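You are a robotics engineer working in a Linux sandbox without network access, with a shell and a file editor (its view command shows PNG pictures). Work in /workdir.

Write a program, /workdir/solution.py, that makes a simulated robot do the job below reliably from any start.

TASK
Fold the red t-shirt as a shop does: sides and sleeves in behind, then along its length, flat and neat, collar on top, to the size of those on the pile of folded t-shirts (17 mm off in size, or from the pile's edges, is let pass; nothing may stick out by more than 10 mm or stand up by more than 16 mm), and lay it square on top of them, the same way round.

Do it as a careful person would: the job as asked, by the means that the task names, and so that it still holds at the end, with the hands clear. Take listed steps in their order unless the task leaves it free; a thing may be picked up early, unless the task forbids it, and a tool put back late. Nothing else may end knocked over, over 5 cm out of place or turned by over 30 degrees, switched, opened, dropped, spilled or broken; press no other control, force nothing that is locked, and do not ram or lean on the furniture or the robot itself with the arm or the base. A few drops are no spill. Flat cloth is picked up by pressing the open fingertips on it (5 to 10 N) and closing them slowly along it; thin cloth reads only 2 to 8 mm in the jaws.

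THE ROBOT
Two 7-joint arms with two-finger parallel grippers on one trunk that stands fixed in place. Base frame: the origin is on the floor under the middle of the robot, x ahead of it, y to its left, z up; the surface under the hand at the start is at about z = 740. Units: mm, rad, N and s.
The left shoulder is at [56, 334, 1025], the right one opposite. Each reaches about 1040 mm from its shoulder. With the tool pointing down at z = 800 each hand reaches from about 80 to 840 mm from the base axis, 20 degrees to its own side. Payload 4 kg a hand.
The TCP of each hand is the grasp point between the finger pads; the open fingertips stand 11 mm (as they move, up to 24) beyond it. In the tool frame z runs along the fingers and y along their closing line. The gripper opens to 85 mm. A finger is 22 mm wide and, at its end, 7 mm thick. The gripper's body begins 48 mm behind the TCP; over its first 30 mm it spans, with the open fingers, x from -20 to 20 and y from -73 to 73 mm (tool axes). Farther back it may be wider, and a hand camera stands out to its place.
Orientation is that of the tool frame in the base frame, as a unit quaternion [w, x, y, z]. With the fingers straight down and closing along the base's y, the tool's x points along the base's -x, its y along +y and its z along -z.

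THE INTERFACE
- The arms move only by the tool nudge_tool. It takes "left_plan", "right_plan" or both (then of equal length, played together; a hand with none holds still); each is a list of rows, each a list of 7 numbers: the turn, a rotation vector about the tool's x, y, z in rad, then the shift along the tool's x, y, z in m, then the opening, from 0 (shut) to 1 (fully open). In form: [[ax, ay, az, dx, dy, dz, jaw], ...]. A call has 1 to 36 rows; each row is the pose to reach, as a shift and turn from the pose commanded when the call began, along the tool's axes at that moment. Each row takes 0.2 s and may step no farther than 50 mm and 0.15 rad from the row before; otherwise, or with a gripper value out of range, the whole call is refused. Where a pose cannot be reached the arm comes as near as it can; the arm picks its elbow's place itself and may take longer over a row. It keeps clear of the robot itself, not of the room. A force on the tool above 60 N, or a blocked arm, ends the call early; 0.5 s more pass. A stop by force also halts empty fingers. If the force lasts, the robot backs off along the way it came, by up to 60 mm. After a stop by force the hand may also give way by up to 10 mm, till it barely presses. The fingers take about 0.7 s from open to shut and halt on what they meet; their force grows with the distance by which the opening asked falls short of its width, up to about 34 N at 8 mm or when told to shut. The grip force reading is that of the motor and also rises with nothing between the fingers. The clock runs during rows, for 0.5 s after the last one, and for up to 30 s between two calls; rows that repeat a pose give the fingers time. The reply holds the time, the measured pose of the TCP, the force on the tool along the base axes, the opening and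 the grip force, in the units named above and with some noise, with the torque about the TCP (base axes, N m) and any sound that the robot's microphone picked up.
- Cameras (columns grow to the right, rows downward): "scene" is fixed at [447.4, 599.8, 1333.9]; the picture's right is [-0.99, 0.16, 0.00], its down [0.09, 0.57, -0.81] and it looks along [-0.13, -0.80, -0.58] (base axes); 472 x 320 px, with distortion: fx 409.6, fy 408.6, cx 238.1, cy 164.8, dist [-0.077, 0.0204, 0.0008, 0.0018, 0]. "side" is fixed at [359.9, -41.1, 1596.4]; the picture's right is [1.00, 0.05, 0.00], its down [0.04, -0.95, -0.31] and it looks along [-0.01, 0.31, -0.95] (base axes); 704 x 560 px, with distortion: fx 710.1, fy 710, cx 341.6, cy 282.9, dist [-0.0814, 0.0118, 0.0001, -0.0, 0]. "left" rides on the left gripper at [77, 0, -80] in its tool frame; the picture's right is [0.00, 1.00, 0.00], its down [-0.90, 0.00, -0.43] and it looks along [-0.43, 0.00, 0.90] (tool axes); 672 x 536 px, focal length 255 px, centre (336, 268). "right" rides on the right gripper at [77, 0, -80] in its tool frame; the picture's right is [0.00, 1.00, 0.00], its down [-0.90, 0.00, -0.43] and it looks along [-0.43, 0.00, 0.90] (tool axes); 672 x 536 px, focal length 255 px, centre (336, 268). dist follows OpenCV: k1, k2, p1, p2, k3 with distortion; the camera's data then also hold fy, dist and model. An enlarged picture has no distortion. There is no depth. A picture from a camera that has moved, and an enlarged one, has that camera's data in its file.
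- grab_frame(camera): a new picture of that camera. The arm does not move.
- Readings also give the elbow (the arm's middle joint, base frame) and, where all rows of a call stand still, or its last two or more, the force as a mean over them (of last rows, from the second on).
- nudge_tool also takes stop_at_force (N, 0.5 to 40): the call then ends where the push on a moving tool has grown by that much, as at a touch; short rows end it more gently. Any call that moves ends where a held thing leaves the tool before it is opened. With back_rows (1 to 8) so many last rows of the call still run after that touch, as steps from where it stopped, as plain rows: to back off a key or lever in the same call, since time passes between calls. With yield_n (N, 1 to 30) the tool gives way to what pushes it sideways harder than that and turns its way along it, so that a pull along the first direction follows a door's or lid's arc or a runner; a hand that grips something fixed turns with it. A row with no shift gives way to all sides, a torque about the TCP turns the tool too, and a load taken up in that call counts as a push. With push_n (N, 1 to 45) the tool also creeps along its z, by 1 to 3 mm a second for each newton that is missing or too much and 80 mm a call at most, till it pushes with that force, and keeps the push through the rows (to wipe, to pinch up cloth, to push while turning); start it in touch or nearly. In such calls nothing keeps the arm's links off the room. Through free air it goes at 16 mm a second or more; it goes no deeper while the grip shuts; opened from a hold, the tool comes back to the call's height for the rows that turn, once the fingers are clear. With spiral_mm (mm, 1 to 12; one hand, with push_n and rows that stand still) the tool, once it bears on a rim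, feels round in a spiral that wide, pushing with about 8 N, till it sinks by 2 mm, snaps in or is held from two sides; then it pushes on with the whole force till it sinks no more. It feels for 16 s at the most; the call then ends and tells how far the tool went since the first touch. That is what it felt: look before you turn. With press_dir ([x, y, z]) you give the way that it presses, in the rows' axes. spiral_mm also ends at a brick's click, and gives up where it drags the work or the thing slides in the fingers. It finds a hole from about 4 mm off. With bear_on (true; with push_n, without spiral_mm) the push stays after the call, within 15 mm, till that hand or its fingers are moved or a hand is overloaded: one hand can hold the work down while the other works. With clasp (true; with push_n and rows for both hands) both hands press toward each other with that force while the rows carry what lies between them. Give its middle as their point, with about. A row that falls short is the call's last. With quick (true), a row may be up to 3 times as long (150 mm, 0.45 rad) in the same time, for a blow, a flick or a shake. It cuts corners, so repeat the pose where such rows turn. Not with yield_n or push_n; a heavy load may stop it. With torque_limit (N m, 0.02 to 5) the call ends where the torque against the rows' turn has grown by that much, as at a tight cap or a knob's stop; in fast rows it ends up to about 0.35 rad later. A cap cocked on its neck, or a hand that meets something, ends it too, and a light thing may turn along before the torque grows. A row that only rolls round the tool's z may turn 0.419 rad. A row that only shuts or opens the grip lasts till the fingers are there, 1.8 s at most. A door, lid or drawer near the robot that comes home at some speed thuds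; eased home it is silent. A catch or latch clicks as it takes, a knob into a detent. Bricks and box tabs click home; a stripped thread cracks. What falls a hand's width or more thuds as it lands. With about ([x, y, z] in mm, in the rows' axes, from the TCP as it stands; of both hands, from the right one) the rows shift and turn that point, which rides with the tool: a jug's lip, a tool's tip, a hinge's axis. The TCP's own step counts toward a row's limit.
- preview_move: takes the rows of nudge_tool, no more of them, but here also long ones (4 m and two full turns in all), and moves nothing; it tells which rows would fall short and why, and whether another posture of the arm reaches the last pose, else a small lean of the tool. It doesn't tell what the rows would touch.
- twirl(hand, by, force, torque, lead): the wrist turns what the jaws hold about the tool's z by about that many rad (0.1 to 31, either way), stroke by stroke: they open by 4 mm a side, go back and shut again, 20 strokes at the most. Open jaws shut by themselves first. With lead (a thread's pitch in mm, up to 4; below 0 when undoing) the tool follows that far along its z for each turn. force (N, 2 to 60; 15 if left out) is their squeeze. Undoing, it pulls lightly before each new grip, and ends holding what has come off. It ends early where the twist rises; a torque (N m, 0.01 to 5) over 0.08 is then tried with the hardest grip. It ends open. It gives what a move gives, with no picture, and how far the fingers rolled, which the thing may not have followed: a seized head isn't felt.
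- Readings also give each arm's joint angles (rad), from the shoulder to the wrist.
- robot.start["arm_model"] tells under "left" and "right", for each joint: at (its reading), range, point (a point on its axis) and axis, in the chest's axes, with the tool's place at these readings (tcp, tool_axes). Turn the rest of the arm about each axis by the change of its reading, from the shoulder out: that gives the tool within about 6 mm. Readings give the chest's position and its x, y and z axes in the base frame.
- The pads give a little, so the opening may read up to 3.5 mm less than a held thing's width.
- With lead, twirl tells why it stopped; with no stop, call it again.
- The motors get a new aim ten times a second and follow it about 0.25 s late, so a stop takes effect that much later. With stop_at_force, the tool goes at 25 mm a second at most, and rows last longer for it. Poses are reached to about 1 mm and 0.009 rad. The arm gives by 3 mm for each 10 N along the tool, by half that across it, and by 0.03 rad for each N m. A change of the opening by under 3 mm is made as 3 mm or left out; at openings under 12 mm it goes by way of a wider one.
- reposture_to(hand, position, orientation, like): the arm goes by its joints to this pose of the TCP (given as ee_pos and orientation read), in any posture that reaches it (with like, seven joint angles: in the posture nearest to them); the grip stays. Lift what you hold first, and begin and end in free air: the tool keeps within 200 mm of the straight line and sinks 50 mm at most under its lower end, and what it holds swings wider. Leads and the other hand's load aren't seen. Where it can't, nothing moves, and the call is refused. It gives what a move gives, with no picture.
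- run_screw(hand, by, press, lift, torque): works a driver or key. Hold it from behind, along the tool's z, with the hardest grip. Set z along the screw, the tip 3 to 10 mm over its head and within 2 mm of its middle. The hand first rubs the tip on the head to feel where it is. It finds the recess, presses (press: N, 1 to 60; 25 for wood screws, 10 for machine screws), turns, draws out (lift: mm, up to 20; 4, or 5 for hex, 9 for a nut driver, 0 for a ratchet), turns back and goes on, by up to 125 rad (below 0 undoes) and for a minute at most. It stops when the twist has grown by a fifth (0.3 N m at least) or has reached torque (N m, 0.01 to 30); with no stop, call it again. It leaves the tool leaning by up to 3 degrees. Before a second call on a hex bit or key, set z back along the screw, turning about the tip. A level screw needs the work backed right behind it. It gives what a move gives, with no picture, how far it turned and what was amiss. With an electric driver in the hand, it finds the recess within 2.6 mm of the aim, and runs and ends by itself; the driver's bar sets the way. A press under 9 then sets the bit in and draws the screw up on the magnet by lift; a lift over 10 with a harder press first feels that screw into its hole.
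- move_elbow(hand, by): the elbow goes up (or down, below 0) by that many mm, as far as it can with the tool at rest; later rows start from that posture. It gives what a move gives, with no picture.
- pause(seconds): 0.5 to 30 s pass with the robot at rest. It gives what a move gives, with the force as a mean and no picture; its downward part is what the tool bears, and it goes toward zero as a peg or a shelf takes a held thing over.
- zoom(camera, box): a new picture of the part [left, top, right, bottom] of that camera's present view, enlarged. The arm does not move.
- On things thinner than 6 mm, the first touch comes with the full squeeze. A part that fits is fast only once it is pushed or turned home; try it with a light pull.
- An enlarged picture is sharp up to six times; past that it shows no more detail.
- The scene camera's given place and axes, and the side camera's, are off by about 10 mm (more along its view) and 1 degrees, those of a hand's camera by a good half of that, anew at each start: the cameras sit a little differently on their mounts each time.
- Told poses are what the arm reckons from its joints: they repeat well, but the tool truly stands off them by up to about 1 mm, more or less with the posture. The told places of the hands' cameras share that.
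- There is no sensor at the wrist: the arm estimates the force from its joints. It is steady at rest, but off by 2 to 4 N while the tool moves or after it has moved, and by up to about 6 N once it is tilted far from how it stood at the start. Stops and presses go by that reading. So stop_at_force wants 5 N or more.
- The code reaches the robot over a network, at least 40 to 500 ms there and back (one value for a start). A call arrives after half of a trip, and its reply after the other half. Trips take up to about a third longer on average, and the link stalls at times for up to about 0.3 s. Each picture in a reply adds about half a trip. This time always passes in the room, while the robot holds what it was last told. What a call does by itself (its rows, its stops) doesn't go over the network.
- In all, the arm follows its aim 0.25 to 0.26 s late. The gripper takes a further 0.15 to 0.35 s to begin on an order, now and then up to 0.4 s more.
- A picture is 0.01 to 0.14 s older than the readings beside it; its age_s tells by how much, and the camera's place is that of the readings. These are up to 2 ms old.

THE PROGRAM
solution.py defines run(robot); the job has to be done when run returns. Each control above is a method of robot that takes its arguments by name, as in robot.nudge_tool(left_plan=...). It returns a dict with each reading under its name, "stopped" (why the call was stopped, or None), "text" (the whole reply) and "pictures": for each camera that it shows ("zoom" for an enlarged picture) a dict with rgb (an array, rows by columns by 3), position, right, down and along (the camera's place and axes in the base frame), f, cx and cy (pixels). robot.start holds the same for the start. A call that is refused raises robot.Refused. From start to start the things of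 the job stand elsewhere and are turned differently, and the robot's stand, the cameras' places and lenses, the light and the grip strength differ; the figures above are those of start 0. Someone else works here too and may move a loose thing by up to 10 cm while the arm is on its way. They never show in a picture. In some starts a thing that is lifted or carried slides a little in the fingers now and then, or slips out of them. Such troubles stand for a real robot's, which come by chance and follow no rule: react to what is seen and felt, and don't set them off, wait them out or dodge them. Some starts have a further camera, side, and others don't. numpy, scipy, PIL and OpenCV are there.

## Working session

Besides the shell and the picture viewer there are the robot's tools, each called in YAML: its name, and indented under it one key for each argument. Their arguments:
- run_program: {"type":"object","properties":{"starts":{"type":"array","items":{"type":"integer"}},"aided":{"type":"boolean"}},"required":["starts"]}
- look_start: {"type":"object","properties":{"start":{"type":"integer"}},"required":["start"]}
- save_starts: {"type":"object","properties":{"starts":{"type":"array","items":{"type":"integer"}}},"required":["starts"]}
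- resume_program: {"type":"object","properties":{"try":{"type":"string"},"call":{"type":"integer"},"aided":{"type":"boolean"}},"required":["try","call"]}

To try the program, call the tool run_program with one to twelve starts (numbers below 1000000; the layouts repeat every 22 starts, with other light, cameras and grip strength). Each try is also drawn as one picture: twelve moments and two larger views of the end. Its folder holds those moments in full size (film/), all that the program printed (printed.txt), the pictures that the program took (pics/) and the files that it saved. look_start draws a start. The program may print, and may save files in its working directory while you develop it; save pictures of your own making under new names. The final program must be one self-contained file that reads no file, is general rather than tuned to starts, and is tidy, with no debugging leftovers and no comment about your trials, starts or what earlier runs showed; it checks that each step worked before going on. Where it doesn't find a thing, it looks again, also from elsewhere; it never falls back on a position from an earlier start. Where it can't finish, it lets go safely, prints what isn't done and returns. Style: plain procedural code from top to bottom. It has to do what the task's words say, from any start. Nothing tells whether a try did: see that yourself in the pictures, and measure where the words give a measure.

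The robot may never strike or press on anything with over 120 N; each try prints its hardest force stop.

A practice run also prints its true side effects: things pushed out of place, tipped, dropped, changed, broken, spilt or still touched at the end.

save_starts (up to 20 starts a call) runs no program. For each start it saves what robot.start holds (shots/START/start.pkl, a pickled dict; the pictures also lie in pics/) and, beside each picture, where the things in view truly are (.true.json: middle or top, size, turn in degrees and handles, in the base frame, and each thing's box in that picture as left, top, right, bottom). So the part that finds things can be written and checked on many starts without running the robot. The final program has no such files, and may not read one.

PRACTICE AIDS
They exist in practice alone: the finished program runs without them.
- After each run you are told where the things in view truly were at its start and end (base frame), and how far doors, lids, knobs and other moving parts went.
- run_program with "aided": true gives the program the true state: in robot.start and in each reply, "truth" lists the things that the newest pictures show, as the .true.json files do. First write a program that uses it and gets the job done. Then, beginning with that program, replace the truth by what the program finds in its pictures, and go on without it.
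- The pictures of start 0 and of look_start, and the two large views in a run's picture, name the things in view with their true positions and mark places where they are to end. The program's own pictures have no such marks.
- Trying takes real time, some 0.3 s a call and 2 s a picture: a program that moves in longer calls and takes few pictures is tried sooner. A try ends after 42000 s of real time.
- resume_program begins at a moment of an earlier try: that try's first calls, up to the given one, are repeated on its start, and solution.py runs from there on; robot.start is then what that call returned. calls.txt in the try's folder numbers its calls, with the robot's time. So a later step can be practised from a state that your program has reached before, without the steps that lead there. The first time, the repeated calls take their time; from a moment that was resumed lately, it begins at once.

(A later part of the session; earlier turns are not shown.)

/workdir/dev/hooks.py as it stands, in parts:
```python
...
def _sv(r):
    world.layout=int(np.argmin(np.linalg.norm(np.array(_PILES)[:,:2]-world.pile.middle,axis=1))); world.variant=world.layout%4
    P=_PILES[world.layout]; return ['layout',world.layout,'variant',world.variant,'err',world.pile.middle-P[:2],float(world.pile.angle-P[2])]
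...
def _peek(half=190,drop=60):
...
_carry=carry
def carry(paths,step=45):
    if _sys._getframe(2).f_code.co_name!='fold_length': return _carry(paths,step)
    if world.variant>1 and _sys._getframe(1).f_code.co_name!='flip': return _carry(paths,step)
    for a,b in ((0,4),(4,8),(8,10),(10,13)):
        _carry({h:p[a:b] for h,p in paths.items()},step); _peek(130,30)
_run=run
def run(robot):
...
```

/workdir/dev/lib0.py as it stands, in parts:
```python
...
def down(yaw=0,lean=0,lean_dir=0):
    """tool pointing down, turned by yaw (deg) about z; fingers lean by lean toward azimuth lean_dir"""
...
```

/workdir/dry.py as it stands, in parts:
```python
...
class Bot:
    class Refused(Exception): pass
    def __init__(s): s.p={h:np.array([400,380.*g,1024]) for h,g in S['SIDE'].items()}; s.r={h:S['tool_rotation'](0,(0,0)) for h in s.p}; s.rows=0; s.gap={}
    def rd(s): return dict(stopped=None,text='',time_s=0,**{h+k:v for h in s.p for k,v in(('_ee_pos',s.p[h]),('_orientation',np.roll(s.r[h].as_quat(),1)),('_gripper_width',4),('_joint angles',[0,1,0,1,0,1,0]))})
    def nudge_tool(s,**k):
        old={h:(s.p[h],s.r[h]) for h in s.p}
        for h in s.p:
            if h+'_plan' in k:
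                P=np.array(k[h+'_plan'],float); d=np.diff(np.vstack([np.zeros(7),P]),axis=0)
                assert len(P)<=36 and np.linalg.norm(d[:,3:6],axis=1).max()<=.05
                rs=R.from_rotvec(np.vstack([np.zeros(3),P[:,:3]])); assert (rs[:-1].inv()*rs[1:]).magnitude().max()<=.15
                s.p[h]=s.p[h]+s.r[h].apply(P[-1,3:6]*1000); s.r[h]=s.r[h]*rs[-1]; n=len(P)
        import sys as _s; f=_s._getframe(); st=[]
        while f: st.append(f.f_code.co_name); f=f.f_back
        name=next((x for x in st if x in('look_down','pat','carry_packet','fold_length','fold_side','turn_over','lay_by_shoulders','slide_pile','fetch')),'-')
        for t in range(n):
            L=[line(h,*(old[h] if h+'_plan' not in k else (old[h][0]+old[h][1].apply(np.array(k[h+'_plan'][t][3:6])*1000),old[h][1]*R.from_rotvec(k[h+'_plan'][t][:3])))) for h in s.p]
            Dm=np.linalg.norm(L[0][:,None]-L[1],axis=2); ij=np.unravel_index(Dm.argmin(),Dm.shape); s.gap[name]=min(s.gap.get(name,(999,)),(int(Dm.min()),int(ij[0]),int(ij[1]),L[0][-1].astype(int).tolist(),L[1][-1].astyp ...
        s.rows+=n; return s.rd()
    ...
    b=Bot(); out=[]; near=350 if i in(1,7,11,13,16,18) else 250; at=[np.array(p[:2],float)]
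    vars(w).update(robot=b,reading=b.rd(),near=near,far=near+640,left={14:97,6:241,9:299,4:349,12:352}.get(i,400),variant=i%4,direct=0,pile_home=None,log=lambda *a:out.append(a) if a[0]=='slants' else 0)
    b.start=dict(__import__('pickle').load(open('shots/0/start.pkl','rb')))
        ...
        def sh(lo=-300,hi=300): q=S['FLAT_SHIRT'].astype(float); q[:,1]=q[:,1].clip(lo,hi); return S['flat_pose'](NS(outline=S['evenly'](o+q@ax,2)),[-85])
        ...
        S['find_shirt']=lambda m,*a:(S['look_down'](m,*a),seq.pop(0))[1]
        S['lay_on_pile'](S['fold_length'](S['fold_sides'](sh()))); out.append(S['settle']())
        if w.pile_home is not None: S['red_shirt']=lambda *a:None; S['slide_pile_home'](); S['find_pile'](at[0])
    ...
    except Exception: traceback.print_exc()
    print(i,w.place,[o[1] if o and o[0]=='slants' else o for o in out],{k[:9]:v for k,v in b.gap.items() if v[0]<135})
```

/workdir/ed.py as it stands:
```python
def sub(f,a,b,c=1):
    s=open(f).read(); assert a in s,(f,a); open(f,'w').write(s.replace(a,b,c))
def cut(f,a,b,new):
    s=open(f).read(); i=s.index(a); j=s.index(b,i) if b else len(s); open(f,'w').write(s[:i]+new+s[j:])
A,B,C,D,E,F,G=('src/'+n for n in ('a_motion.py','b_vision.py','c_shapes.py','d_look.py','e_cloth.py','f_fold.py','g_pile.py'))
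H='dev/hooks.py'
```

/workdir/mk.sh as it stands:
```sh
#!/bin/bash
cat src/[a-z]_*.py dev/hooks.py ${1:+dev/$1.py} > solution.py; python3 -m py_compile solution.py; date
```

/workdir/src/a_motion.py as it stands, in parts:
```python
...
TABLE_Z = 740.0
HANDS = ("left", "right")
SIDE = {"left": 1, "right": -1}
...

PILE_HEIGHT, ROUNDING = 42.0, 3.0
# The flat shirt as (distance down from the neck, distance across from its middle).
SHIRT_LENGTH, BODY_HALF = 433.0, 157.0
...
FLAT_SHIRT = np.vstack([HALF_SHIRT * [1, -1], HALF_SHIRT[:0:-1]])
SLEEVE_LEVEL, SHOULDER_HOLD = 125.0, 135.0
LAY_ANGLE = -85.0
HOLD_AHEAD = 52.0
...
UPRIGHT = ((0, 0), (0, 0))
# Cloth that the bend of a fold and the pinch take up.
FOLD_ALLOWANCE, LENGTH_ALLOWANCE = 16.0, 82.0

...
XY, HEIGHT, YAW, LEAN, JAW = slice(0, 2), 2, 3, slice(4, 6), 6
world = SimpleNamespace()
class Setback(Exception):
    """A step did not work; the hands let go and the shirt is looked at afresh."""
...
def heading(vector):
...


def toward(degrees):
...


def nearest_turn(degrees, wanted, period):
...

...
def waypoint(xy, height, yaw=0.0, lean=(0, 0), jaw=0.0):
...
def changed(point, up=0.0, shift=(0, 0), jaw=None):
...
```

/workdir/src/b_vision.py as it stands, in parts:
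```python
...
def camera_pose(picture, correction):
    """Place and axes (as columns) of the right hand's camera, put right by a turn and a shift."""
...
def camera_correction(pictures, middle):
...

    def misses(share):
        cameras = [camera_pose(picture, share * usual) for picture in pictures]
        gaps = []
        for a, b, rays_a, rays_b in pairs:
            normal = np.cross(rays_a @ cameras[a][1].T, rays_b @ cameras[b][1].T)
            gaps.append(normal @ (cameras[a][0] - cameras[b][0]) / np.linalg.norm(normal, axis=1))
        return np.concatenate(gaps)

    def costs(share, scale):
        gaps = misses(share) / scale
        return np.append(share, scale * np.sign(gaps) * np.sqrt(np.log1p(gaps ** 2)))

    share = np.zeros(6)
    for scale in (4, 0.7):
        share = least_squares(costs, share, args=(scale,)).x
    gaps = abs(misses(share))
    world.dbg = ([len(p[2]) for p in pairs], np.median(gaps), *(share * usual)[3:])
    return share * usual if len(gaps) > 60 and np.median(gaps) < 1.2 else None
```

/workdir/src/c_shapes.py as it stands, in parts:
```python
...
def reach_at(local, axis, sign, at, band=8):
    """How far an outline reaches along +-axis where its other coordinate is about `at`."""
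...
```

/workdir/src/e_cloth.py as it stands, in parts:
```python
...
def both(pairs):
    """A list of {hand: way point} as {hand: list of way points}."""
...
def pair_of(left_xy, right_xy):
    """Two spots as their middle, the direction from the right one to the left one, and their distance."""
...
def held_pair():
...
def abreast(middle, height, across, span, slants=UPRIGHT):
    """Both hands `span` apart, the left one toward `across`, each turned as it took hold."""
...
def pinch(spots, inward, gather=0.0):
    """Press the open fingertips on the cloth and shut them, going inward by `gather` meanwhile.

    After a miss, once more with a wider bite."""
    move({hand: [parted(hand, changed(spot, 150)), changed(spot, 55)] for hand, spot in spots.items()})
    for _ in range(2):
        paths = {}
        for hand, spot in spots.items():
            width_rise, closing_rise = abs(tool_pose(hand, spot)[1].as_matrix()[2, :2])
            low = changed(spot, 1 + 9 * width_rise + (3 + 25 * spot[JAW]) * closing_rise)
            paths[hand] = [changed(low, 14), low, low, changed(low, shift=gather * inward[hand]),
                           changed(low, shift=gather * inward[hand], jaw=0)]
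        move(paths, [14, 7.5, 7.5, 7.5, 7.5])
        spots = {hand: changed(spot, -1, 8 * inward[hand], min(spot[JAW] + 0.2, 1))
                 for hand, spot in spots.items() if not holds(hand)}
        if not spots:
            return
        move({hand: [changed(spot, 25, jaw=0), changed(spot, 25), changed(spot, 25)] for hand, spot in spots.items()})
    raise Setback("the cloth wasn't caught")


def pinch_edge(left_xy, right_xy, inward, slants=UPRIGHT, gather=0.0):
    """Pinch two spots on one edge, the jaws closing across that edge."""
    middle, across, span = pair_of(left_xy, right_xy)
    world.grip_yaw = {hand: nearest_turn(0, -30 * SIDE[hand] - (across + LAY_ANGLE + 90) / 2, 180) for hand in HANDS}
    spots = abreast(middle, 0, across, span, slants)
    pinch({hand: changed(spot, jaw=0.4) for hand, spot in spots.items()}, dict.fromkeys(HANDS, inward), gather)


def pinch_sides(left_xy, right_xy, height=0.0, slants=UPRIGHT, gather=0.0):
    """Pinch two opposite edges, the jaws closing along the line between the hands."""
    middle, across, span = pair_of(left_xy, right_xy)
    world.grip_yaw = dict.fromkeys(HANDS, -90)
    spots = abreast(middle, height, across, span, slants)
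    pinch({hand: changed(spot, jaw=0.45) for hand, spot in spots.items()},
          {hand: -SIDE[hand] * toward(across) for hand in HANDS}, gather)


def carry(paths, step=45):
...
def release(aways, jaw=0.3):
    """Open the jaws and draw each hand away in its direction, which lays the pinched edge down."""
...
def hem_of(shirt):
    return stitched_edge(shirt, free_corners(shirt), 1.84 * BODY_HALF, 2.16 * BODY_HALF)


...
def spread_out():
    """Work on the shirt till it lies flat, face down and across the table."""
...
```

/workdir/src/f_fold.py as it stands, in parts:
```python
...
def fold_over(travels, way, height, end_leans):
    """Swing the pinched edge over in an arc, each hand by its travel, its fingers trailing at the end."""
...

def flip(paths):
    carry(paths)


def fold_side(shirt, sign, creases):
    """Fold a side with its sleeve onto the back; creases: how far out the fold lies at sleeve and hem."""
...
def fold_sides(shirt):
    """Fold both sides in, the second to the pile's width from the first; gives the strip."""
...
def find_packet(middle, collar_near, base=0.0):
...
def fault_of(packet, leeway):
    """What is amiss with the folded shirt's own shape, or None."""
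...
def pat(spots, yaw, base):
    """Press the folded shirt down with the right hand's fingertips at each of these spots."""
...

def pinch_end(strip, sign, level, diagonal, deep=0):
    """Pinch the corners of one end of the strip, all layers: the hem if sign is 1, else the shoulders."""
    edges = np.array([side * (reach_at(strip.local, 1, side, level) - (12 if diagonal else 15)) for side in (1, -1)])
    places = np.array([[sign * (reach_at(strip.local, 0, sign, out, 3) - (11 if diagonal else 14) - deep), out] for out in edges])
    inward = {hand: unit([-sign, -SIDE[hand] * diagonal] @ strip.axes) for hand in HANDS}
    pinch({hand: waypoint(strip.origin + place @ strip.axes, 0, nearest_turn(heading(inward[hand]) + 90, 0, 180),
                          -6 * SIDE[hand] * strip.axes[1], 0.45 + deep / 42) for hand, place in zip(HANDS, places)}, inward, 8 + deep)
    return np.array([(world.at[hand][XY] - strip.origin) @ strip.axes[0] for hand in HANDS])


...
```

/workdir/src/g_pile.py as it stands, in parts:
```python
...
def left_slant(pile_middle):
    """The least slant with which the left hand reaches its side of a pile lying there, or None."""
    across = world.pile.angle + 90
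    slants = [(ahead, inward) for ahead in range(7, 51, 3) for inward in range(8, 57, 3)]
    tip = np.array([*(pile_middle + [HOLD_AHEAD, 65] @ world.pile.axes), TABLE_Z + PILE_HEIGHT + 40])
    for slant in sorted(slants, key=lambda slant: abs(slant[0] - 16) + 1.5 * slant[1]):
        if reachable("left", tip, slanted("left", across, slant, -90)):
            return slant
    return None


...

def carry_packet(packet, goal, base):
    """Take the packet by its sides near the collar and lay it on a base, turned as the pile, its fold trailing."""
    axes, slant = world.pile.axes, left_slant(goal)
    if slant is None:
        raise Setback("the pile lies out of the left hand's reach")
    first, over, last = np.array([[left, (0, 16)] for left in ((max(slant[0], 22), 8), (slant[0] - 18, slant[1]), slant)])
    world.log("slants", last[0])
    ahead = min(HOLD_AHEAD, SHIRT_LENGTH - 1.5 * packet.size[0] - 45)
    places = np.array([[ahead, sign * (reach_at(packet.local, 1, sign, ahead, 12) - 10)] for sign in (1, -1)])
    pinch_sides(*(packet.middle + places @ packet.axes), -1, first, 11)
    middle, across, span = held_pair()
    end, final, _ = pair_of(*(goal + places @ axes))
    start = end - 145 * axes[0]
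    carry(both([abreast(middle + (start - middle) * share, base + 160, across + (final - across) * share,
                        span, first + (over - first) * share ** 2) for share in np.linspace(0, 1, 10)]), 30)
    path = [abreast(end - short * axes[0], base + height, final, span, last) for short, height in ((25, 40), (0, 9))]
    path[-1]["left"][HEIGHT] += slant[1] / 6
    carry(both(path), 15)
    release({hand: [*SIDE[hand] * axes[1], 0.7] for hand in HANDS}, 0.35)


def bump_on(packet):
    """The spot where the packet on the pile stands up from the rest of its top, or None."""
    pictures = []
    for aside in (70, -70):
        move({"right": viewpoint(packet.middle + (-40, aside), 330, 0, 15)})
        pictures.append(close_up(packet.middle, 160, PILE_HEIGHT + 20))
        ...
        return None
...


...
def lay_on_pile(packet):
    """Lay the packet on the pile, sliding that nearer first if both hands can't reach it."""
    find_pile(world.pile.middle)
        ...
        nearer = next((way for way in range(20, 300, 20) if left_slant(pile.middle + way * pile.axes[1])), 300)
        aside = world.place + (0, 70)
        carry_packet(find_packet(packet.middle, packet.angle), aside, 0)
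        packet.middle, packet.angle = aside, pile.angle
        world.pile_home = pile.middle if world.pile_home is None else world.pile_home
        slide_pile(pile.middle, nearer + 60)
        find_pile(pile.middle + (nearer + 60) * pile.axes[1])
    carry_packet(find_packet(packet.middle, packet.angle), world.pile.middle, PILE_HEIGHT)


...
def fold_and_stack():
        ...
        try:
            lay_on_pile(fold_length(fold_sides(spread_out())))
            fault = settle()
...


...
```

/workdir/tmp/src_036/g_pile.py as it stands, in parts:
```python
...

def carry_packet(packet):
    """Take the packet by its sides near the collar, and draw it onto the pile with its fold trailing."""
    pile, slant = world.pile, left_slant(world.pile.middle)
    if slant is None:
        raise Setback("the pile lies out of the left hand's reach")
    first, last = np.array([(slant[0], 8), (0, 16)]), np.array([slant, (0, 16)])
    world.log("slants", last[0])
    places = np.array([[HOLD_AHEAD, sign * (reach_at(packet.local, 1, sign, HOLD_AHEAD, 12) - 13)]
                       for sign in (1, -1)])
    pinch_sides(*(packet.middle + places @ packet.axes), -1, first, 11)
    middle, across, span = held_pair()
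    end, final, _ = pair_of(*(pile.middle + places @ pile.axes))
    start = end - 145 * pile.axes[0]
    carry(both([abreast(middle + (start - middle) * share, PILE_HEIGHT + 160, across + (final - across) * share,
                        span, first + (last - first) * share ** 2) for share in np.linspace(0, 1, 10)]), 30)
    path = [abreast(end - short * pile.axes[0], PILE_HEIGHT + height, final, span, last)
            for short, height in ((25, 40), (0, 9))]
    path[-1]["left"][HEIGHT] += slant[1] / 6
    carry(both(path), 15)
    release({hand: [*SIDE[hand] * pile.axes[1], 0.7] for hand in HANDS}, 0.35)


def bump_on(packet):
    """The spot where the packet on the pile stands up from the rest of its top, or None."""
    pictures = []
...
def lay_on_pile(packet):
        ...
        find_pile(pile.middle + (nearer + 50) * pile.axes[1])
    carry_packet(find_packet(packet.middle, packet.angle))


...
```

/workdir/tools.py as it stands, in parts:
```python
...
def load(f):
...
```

View /workdir/tmp/m1.jpg

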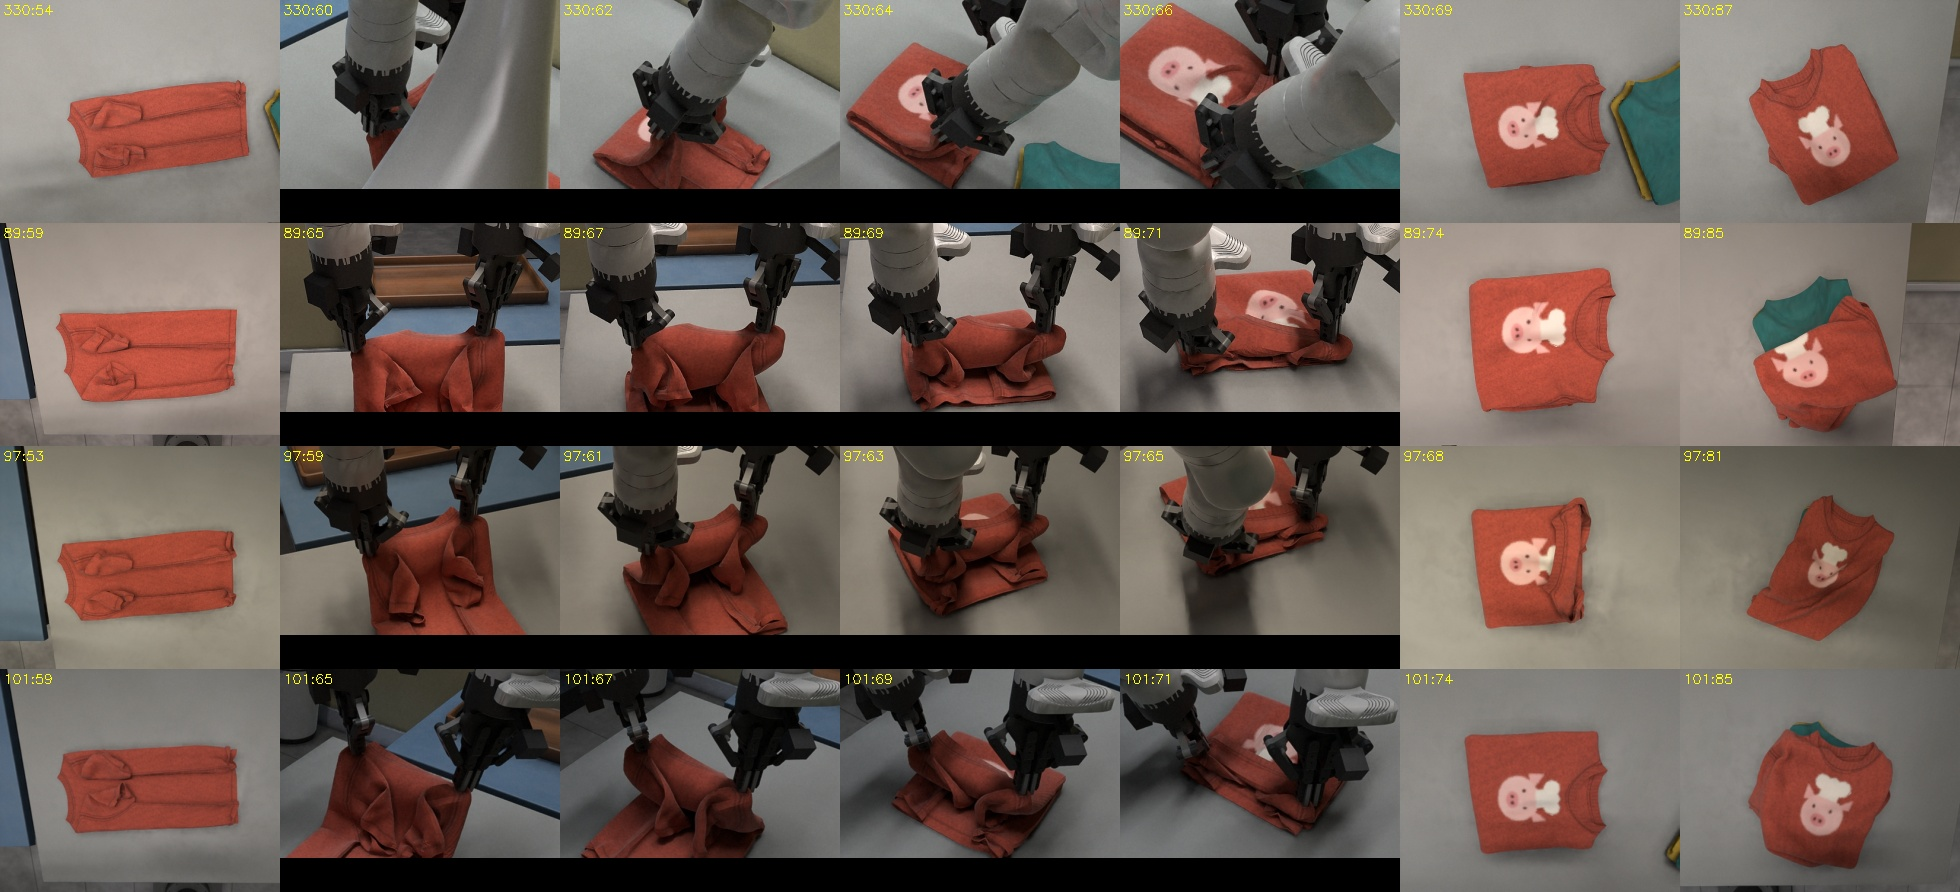

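View /workdir/tmp/m.jpg

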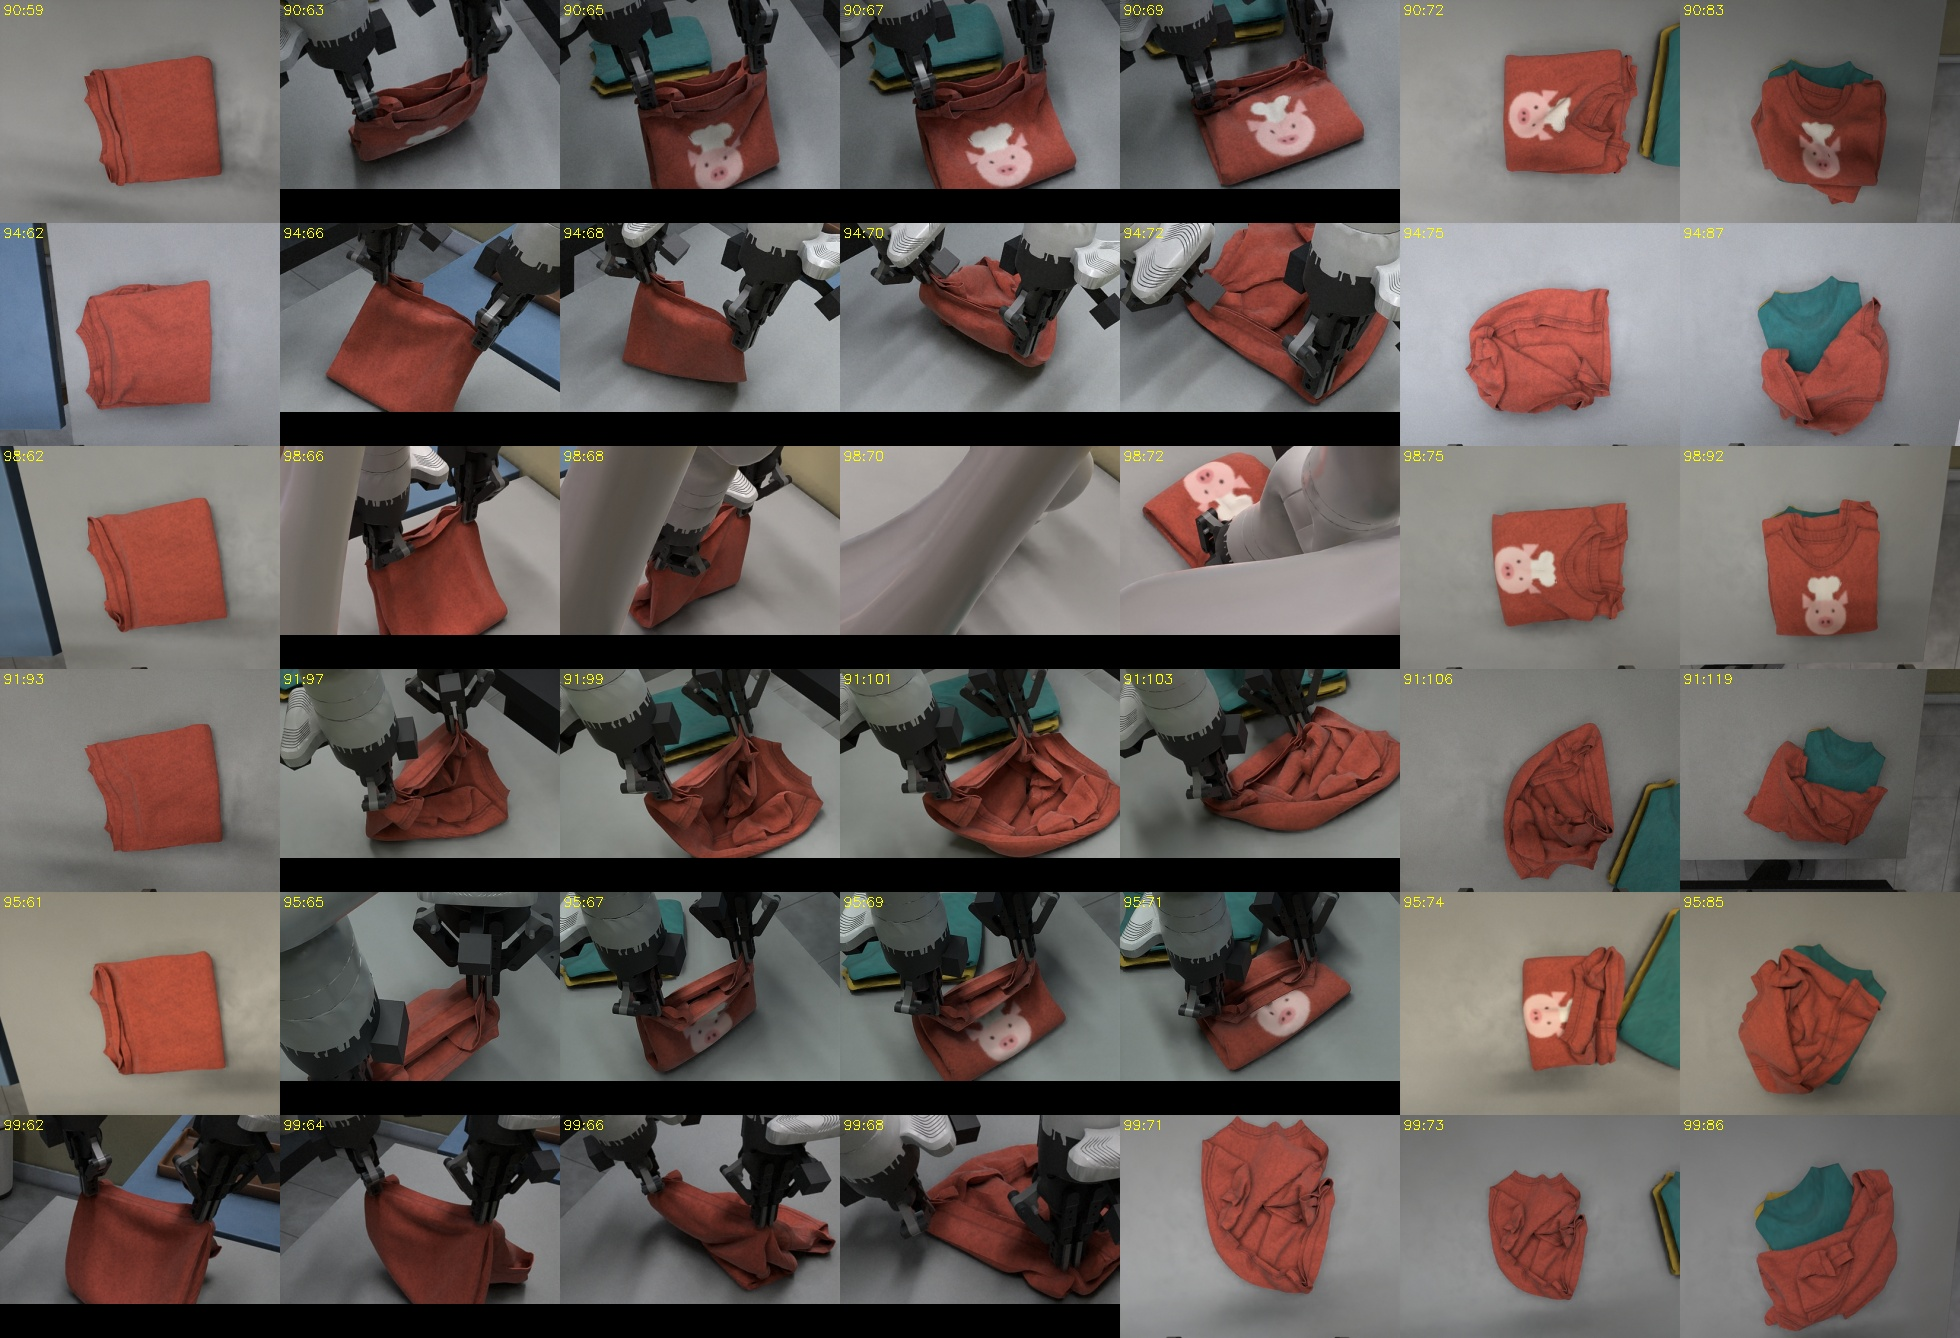

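```bash
cd /workdir && python3 t6.py 039_start92,039_start96,039_start91,039_start89 1 9 8 240; grep -h "pinch " runs/039_start{90,94,98,91,95,99}/printed.txt | sed 's/\.0\b//g; s/, /,/g' | awk '{print $1,$5,$6}' | tr '\n' ';' | cut -c1-2600
```

```text
24
[21 ('l',[438,191],3.1,6.8) ;[26 ('r',[575,-68],2.9,4.1) ;[32 ('l',[544,313],4.1,4.5) ('r',[568,28],4.8,2.1);[41 ('l',[708,213],3.1,7.1) ('r',[696,-77],2.4,3.1);[47 ('l',[343,170],4.3,7.3) ('r',[408,-111],2.4,2.9);[55 ('l',[628,-102],4.8,5.2) ('r',[470,-117],4.8,6.8);[61 ('l',[588,282],7.9,10.7) ('r',[430,270],7.2,7.3);[78 ('l',[651,-143],4.1,5.8) ('r',[469,-146],7.2,6);[23 ('l',[485,-129],3.8,3.6) ;[29 ('r',[484,-213],2.9,5) ;[35 ('l',[575,219],3.2,3.5) ('r',[626,-53],2.9,5);[44 ('l',[728,107],1.9,4.1) ('r',[710,-182],2.6,4.7);[50 ('l',[349,78],3.5,5) ('r',[422,-208],4.5,6.5);[58 ('l',[643,-203],3.2,1.6) ('r',[495,-215],3.2,8);[64 ('l',[627,177],6.1,4.3) ('r',[462,179],5.8,8.5);[81 ('l',[650,-126],3.2,1.5) ('r',[463,-155],3.5,9.7);[23 ('l',[443,-18],3.1,6.6) ;[29 ('r',[401,-58],3.8,4.1) ;[35 ('l',[545,333],3.5,5.3) ('r',[583,55],3.8,4.3);[44 ('l',[709,215],2.8,8.8) ('r',[694,-74],2.4,4.3);[50 ('l',[338,172],3.5,7.2) ('r',[406,-110],2.4,3.9);[58 ('l',[624,-100],3.8,6.6) ('r',[466,-120],4.5,5);[64 ('l',[581,283],4.5,9.7) ('r',[424,264],6.6,8.6);[81 ('l',[631,-115],5.2,8.5) ('r',[460,-127],6.3,7.3);[23 ('l',[456,213],3.2,5.4) ;[28 ('r',[552,-65],4,3.4) ;[34 ('l',[545,309],4.4,2.7) ('r',[573,27],3.6,4.8);[43 ('l',[650,267],2.8,2.2) ('r',[380,247],3.2,3.5);[50 ('l',[692,-85],4,2.6) ('r',[412,-114],4.4,4.9);[59 ('l',[654,271],4,3.5) ('r',[384,254],3.2,3.3);[66 ('l',[686,-70],4.4,1.4) ('r',[409,-95],3.6,5.2);[75 ('l',[697,210],3.2,5.3) ('r',[694,-76],2.4,4.8);[81 ('l',[331,164],3.2,7.3) ('r',[416,-117],2.8,4.2);[89 ('l',[624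,-99],4.4,2.5) ('r',[478,-118],4.4,5.7);[95 ('l',[576,285],3.6,6.3) ('r',[418,265],4.4,7.5);[112 ('l',[610,-49],3.6,2.6) ('r',[428,-148],2.4,1.9);[23 ('l',[489,131],3.1,7.3) ;[28 ('r',[651,-44],3.5,3.4) ;[34 ('l',[613,333],3.5,5.8) ('r',[639,47],4.7,3.6);[43 ('l',[776,225],3.1,3.9) ('r',[755,-63],2.7,2.5);[49 ('l',[404,197],3.5,8.2) ('r',[466,-86],2.7,3);[57 ('l',[678,-75],5.1,6.9) ('r',[529,-99],3.9,5.6);[63 ('l',[651,297],6.6,9.5) ('r',[492,283],4.7,6.1);[80 ('l',[702,-127],5.5,12.6) ('r',[527,-148],3.1,6.5);[21 ('l',[526,-51],5.6,4.2) ;[27 ('r',[573,-70],3.2,3.8) ;[33 ('l',[617,325],4.1,4.6) ('r',[647,40],2.4,3.8);[40 ('l',[777,203],3.2,2.8) ('r',[756,-86],2.4,2.6);[46 ('l',[402,186],2.7,7.5) ('r',[463,-105],2.4,4.7);[54 ('l',[665,-110],3.6,1.8) ('r',[511,-111],3.6,5);[60 ('l',[666,276],4.4,4.3) ('r',[493,277],3.6,5.2);[81 ('l',[753,-112],1.5,1.8) ('r',[513,-59],3.6,2.4);
```

View /workdir/tmp/m.jpg

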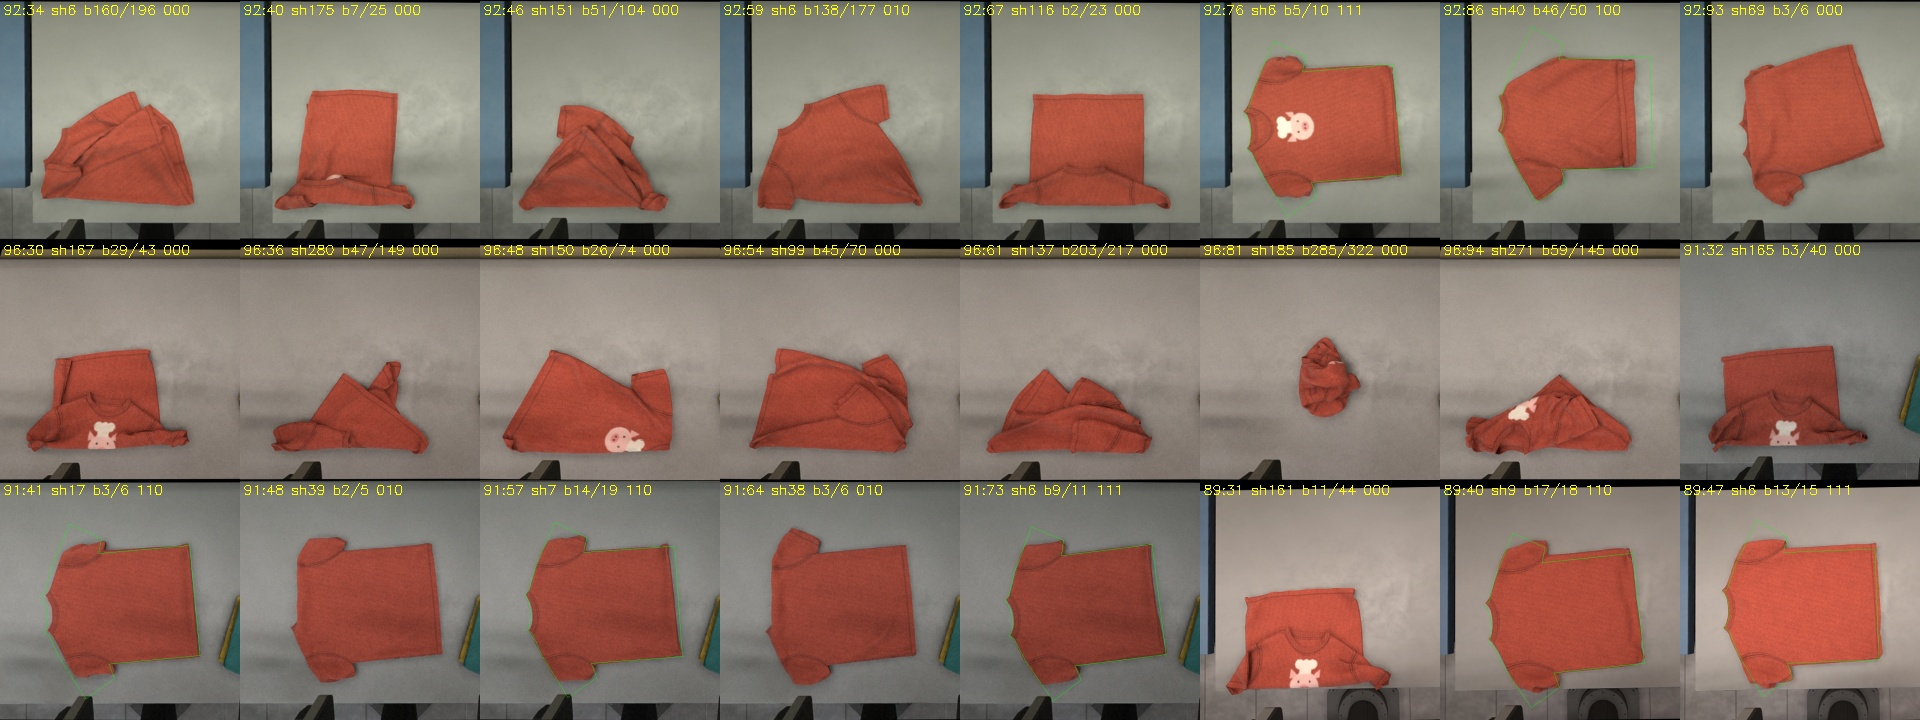

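```bash
cd /workdir && cp -r src tmp/src_039 && cat > tmp/e.py <<'EOF'
from ed import *
# calibration: the matched spots lie on the pile's top
cut(B,'    def misses(share):','    share = np.zeros(6)','''    def meetings(share):
        """By how much each pair of rays misses, and how high the pairs meet on the whole."""
        cameras = [camera_pose(picture, share * usual) for picture in pictures]
        gaps, heights = [], []
        for a, b, rays_a, rays_b in pairs:
            rays_a, rays_b, apart = rays_a @ cameras[a][1].T, rays_b @ cameras[b][1].T, cameras[b][0] - cameras[a][0]
            normal = np.cross(rays_a, rays_b)
            size = np.linalg.norm(normal, axis=1)
            gaps.extend(normal @ apart / size)
            heights.extend(cameras[a][0][2] + rays_a[:, 2] * np.sum(np.cross(apart, rays_b) * normal, 1) / size ** 2)
        return np.array(gaps), np.median(heights) - TABLE_Z

    def costs(share, scale):
        gaps, height = meetings(share)
        return np.r_[share, (height - PILE_FACE) / 1.0, scale * np.sign(gaps) * np.sqrt(np.log1p((gaps / scale) ** 2))]

    if sum(len(rays) for *_, rays in pairs) < 60:
        return None
''')
sub(B,'(height - PILE_FACE) / 1.0','height - PILE_FACE')
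sub(B,'abs(misses(share))','abs(meetings(share)[0])')
sub(B,'if len(gaps) > 60 and np.median','if np.median')
sub(A,'PILE_HEIGHT, ROUNDING = 42.0, 3.0',"# The pile's top, the mean height of its rounded face, and how much wider than it is a shirt looks.\nPILE_HEIGHT, PILE_FACE, ROUNDING = 42.0, 35.0, 3.0")
sub(A,'125.0, 135.0','125.0, 108.0')
sub(E,'1.84 * BODY_HALF','1.6 * BODY_HALF')
sub(E,'low = changed(spot, 1 + 9 * width_rise','low = changed(spot, 9 * width_rise')
cut(E,'def pinch_edge(','def pinch_sides','''def pinch_edge(left_xy, right_xy, inward, height=0.0, slants=UPRIGHT, gather=0.0):
    """Pinch two spots on one edge, the jaws closing across that edge."""
    middle, across, span = pair_of(left_xy, right_xy)
    world.grip_yaw = {hand: nearest_turn(0, -30 * SIDE[hand] - (across + LAY_ANGLE + 90) / 2, 180) for hand in HANDS}
    spots = abreast(middle, height, across, span, slants)
    pinch({hand: changed(spot, jaw=0.42) for hand, spot in spots.items()}, dict.fromkeys(HANDS, inward), gather)


''')
sub(F,'def flip(paths):\n    carry(paths)\n\n\n','')
cut(F,'def pinch_end(',None,'''def pinch_end(outline, axes, gather):
    """Pinch all layers at the two corners of the end that the first axis points to."""
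    local = outline @ axes.T
    level = local[:, 0].max() - 35
    outs = [sign * (reach_at(local, 1, sign, level) - 17) for sign in (1, -1)]
    spots = np.array([[reach_at(local, 0, 1, out, 4) - 13, out] for out in outs]) @ axes
    pinch_edge(*spots, -axes[0], -2, [(-7, 6)] * 2, gather)


def fold_length(strip):
    """Fold the hem up over the sleeves; gives the packet, which still lies face down."""
    way, collar = strip.axes[0], strip.local[:, 0].min()
    pat(strip.origin + [[110, 50], [110, 0], [110, -50], [150, -35], [150, 35]] @ strip.axes, heading(strip.axes[1]), 0)
    pinch_end(strip.outline, strip.axes, 4)
    levels = np.array([(world.at[hand][XY] - strip.origin) @ way for hand in HANDS]) - collar
    travels = 2 * (levels - world.pile.size[0]) - LENGTH_ALLOWANCE
    if world.variant:
        fold_over(travels, -way, 22, (25, 0))
    else:
        carry({hand: [waypoint(world.at[hand][XY] - travel * share * way, 0.24 * travel * np.sin(np.pi * share ** 0.75) + 22 * share,
                               world.at[hand][YAW], world.at[hand][LEAN] + lean * share ** 0.5 * way)
                      for share in (*np.linspace(0, 1, 13)[1:], 1)] for hand, travel, lean in zip(HANDS, travels, (25, 0))})
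    release(dict.fromkeys(HANDS, [*-way, 0.4]))
    packet = find_packet(strip.origin + 115 * way, heading(-way))
    if abs(packet.size - world.pile.size).max() > 22:
        world.log("FAULT", "the hem isn't folded up to the pile's size")
    return packet


def turn_face_up(packet):
    """Hang the packet up by its fold and lay it on its other face, beside the pile and turned much as that is."""
    pinch_end(packet.outline, -packet.axes, 7)
    middle, across, span = held_pair()
    angle, hanging = min(world.pile.angle, 5), packet.size[0] - 20
    goal = np.array([max(490, world.near + 170), min(max(0, world.pile.outline[:, 1].max() + 185), world.left - 135)])
    start, end = (goal + ahead * toward(angle) for ahead in (175, packet.size[0] / 2 - hanging))
    raised = middle + 110 * packet.axes[0]
    path = [abreast(middle + 50 * packet.axes[0], 0.7 * hanging, across, span, [(0, 6)] * 2)]
    path += [abreast(raised + (start - raised) * share, hanging + 35, across + (angle + 90 - across) * share, span,
                     [(0, 6)] * 2) for share in np.linspace(0, 1, 6)]
    path += [abreast(start, hanging + above, angle + 90, span, [(0, 6)] * 2) for above in (30, 25, 20)]
    path += [abreast(end + short * toward(angle), height, angle + 90, span, [(20, 6)] * 2)
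             for short, height in ((45, 40), (0, 14))]
    carry(both(path), 35)
    release(dict.fromkeys(HANDS, [*-toward(angle), 0.4]), 0.35)
    packet = find_packet(goal, angle)
    fault = fault_of(packet, 18)
    if fault:
        world.log("FAULT", fault)
    return packet


''')
sub(A,'16.0, 82.0','16.0, 30.0')
cut(G,'def carry_packet(','def bump_on','''def carry_packet(packet):
    """Take the packet by its sides near the collar, and draw it onto the pile with its fold trailing."""
    pile, slant = world.pile, left_slant(world.pile.middle)
    if slant is None:
        raise Setback("the pile lies out of the left hand's reach")
    first, over, last = np.array([[left, (0, 14)] for left in
                                  ((min(slant[0], 12), 14), (max(slant[0] - 18, 0), slant[1]), slant)])
    world.log("slants", last[0])
    ahead = min(HOLD_AHEAD, SHIRT_LENGTH - 1.5 * packet.size[0] - 45)
    places = np.array([[ahead, sign * (reach_at(packet.local, 1, sign, ahead, 12) - 10)] for sign in (1, -1)])
    pinch_sides(*(packet.middle + places @ packet.axes), -3, first, 11)
    middle, across, span = held_pair()
    end, final, _ = pair_of(*(pile.middle + places @ pile.axes))
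    start = end - 145 * pile.axes[0]
    path = [abreast(middle + (start - middle) * share, PILE_HEIGHT + 160, across + (final - across) * share,
                    span, first + (over - first) * share ** 2) for share in np.linspace(0, 1, 10)]
    path += [abreast(end - short * pile.axes[0], PILE_HEIGHT + height, final, span, last)
             for short, height in ((25, 40), (0, 9))]
    path[-1]["left"][HEIGHT] += slant[1] / 6
    carry(both(path), [30] * 10 + [15] * 2)
    release({hand: [*SIDE[hand] * pile.axes[1], 0.7] for hand in HANDS}, 0.35)


''')
cut(G,'        aside = world.place','        world.pile_home =','')
sub(G,'carry_packet(find_packet(packet.middle, packet.angle), world.pile.middle, PILE_HEIGHT)','carry_packet(find_packet(packet.middle, packet.angle))')
sub(G,'range(7, 51, 3)','range(0, 51, 3)')
sub(G,'range(8, 57, 3)','range(11, 57, 3)')
sub(G,'abs(slant[0] - 16) + 1.5 * slant[1]','sum(np.square(slant))')
sub(G,'lay_on_pile(fold_length(fold_sides(spread_out())))','lay_on_pile(turn_face_up(fold_length(fold_sides(spread_out()))))')
sub(H,"world.layout%4","world.layout%2")
cut(H,"def carry(paths,step=45):","_run=run","""def carry(paths,step=45):
    if _sys._getframe(1).f_code.co_name!='turn_face_up': return _carry(paths,step)
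    for a,b in ((0,10),(10,13)):
        _carry({h:p[a:b] for h,p in paths.items()},step); _peek(170,80 if a==0 else 20)
""")
sub('dry.py',"S['lay_on_pile'](S['fold_length'](S['fold_sides'](sh())))","S['lay_on_pile'](S['turn_face_up'](S['fold_length'](S['fold_sides'](sh()))))")
sub('dry.py',"'fold_length',","'fold_length','turn_face_up',")
sub('dry.py',"variant=i%4","variant=i%2")
sub('dry.py',"            s.gap","            s.gap") if 0 else 0
sub('dry.py',"            Dm=","""            for h,l in zip(s.p,L):
                if h+'_plan' in k:
                    r=old[h][1]*R.from_rotvec(k[h+'_plan'][t][:3]); u=S['unit'](l[39]-l[20]); z=r.apply([0,0,1]); n5=S['unit'](np.cross(u,z)); 
                    s.q7[name]=max(s.q7.get(name,0),int(abs(np.degrees(np.arctan2(r.apply([1,0,0])@n5,-r.apply([0,1,0])@n5)))))
            Dm=""")
sub('dry.py',"s.gap={}","s.gap={}; s.q7={}")
sub('dry.py',"if v[0]<135})","if v[0]<135 and k not in('look_down','lay_by_shoulders')},{k:v for k,v in b.q7.items() if v>140})")
EOF
PYTHONPATH=. python3 tmp/e.py && ./mk.sh && python3 - <<'EOF'
import glob,pickle,numpy as np,json
np.set_printoptions(precision=1,suppress=True,linewidth=200)
P=json.load(open('dev/piles.json')); P=P if isinstance(P,list) else list(P.values())
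S={}; exec(''.join(open(f).read() for f in sorted(glob.glob('src/[a-z]_*.py'))),S); w=S['world']
for d in sorted(glob.glob('runs/038_*')):
    pics,m=pickle.load(open(d+'/cal.pkl','rb')); w.correction=np.zeros(6); c=w.correction=S['camera_correction'](pics,m)
    p,l=pickle.load(open(d+'/pile.pkl','rb')); q=S['pile_in'](p,np.array(P[l][:2]),170); print(np.degrees(c[:3]),c[3:],q.size,q.middle-P[l][:2])
EOF
(python3 dry.py 0 1 2 3 4 5 6 7 8 > tmp/d1 2>&1 & python3 dry.py 9 11 12 13 14 16 18 20 > tmp/d2 2>&1; wait; cat tmp/d1 tmp/d2) | sed "s/, /,/g"
```

```text
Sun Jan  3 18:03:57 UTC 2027
[-0.5  0.9 -0. ] [ 6.7 -2.6 -8. ] [229.8 189.8] [-0.9 -1.9]
[-0.3 -0.2 -0.6] [-1.4 -0.5 16.2] [229.3 189.3] [-0.9  1.4]
[0.  0.1 0.7] [2.7 5.4 3.5] [228.4 188.9] [-2.5 -0.7]
[ 0.6 -0.1 -0.6] [4.3 9.2 9.4] [228.9 189.5] [1.  0.4]
[-0.   0.  -0.6] [0.8 1.2 7.7] [229.3 189.6] [-0.2  0.7]
[-0.4  0.2 -0.3] [ 7.7 -0.8 -3.7] [230.6 190.7] [-0.6 -0.6]
[-0.1  0.3  0. ] [1.  2.5 5. ] [231.1 190.9] [-1.1 -0.3]
[ 0.1  0.1 -0.8] [ 0.3  0.8 -9.7] [228.7 188.8] [-0.5 -2. ]
0 [530 105] [array([ 0,11]),None] {'turn_face': (62,26,39,[607,229,1086],[432,213,1086])} {'look_down': 174,'turn_over': 148,'turn_face_up': 178}
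1 [585 105] [array([ 9,53]),None] {'turn_face': (59,26,39,[663,214,1061],[488,198,1061])} {'look_down': 178,'turn_over': 143,'turn_face_up': 175}
2 [530 105] [array([15,17]),None] {'turn_face': (62,26,39,[607,229,1086],[432,213,1086])} {'look_down': 161,'turn_over': 148,'turn_face_up': 179}
3 [530. 109.] [array([ 0,11]),None] {'turn_face': (60,26,39,[607,233,1086],[432,217,1086])} {'turn_over': 148}
4 [530.  98.] [array([ 6,44]),None] {'turn_face': (64,26,39,[607,221,1086],[432,206,1086])} {'look_down': 169,'turn_over': 147,'turn_face_up': 178}
5 [530 105] [array([27,14]),None] {'turn_face': (62,26,39,[607,229,1086],[432,213,1086])} {'turn_over': 148}
6 [530. -10.] [array([ 9,41]),None] {'turn_face': (97,27,39,[607,113,1086],[432,98,1086])} {'look_down': 169,'turn_over': 144,'turn_face_up': 178}
7 [585. 134.] [array([27,11]),None] {'fold_leng': (133,33,39,[669,-63,869],[520,-89,870]),'turn_face': (62,26,39,[664,227,1037],[488,211,1037])} {'turn_over': 143}
8 [530 105] [array([ 0,11]),None] {'turn_face': (62,26,39,[607,229,1086],[432,213,1086])} {'look_down': 169,'turn_over': 148,'turn_face_up': 178}
9 [530.  48.] [array([45,26]),None] {'turn_face': (79,26,39,[607,171,1086],[432,156,1086])} {'turn_over': 146}
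11 [585 105] [array([12,38]),None] {'turn_face': (59,26,39,[663,214,1061],[488,198,1061])} {'look_down': 178,'turn_over': 143,'turn_face_up': 175}
12 [530. 100.] [array([ 0,17]),None] {'turn_face': (63,26,39,[607,224,1086],[432,209,1086])} {'look_down': 169,'turn_over': 147,'turn_face_up': 178}
13 [585 105] [array([27,20]),None] {'turn_face': (59,26,39,[663,214,1061],[488,198,1061])} {'turn_over': 143}
14 [ 530. -154.] [('slide',320),array([48,23]),None,('slide',-320)] {'turn_face': (134,30,43,[601,-26,1086],[432,-45,1086])} {'look_down': 176,'turn_over': 151}
16 [585 105] [array([30,32]),None] {'turn_face': (59,26,39,[663,214,1061],[488,198,1061])} {'look_down': 147,'turn_over': 143,'turn_face_up': 173}
18 [585 105] [array([21,38]),None] {'turn_face': (59,26,39,[663,214,1061],[488,198,1061])} {'look_down': 178,'turn_over': 143,'turn_face_up': 175}
20 [530 105] [array([24,26]),None] {'turn_face': (62,26,39,[607,229,1086],[432,213,1086])} {'turn_over': 148}
```

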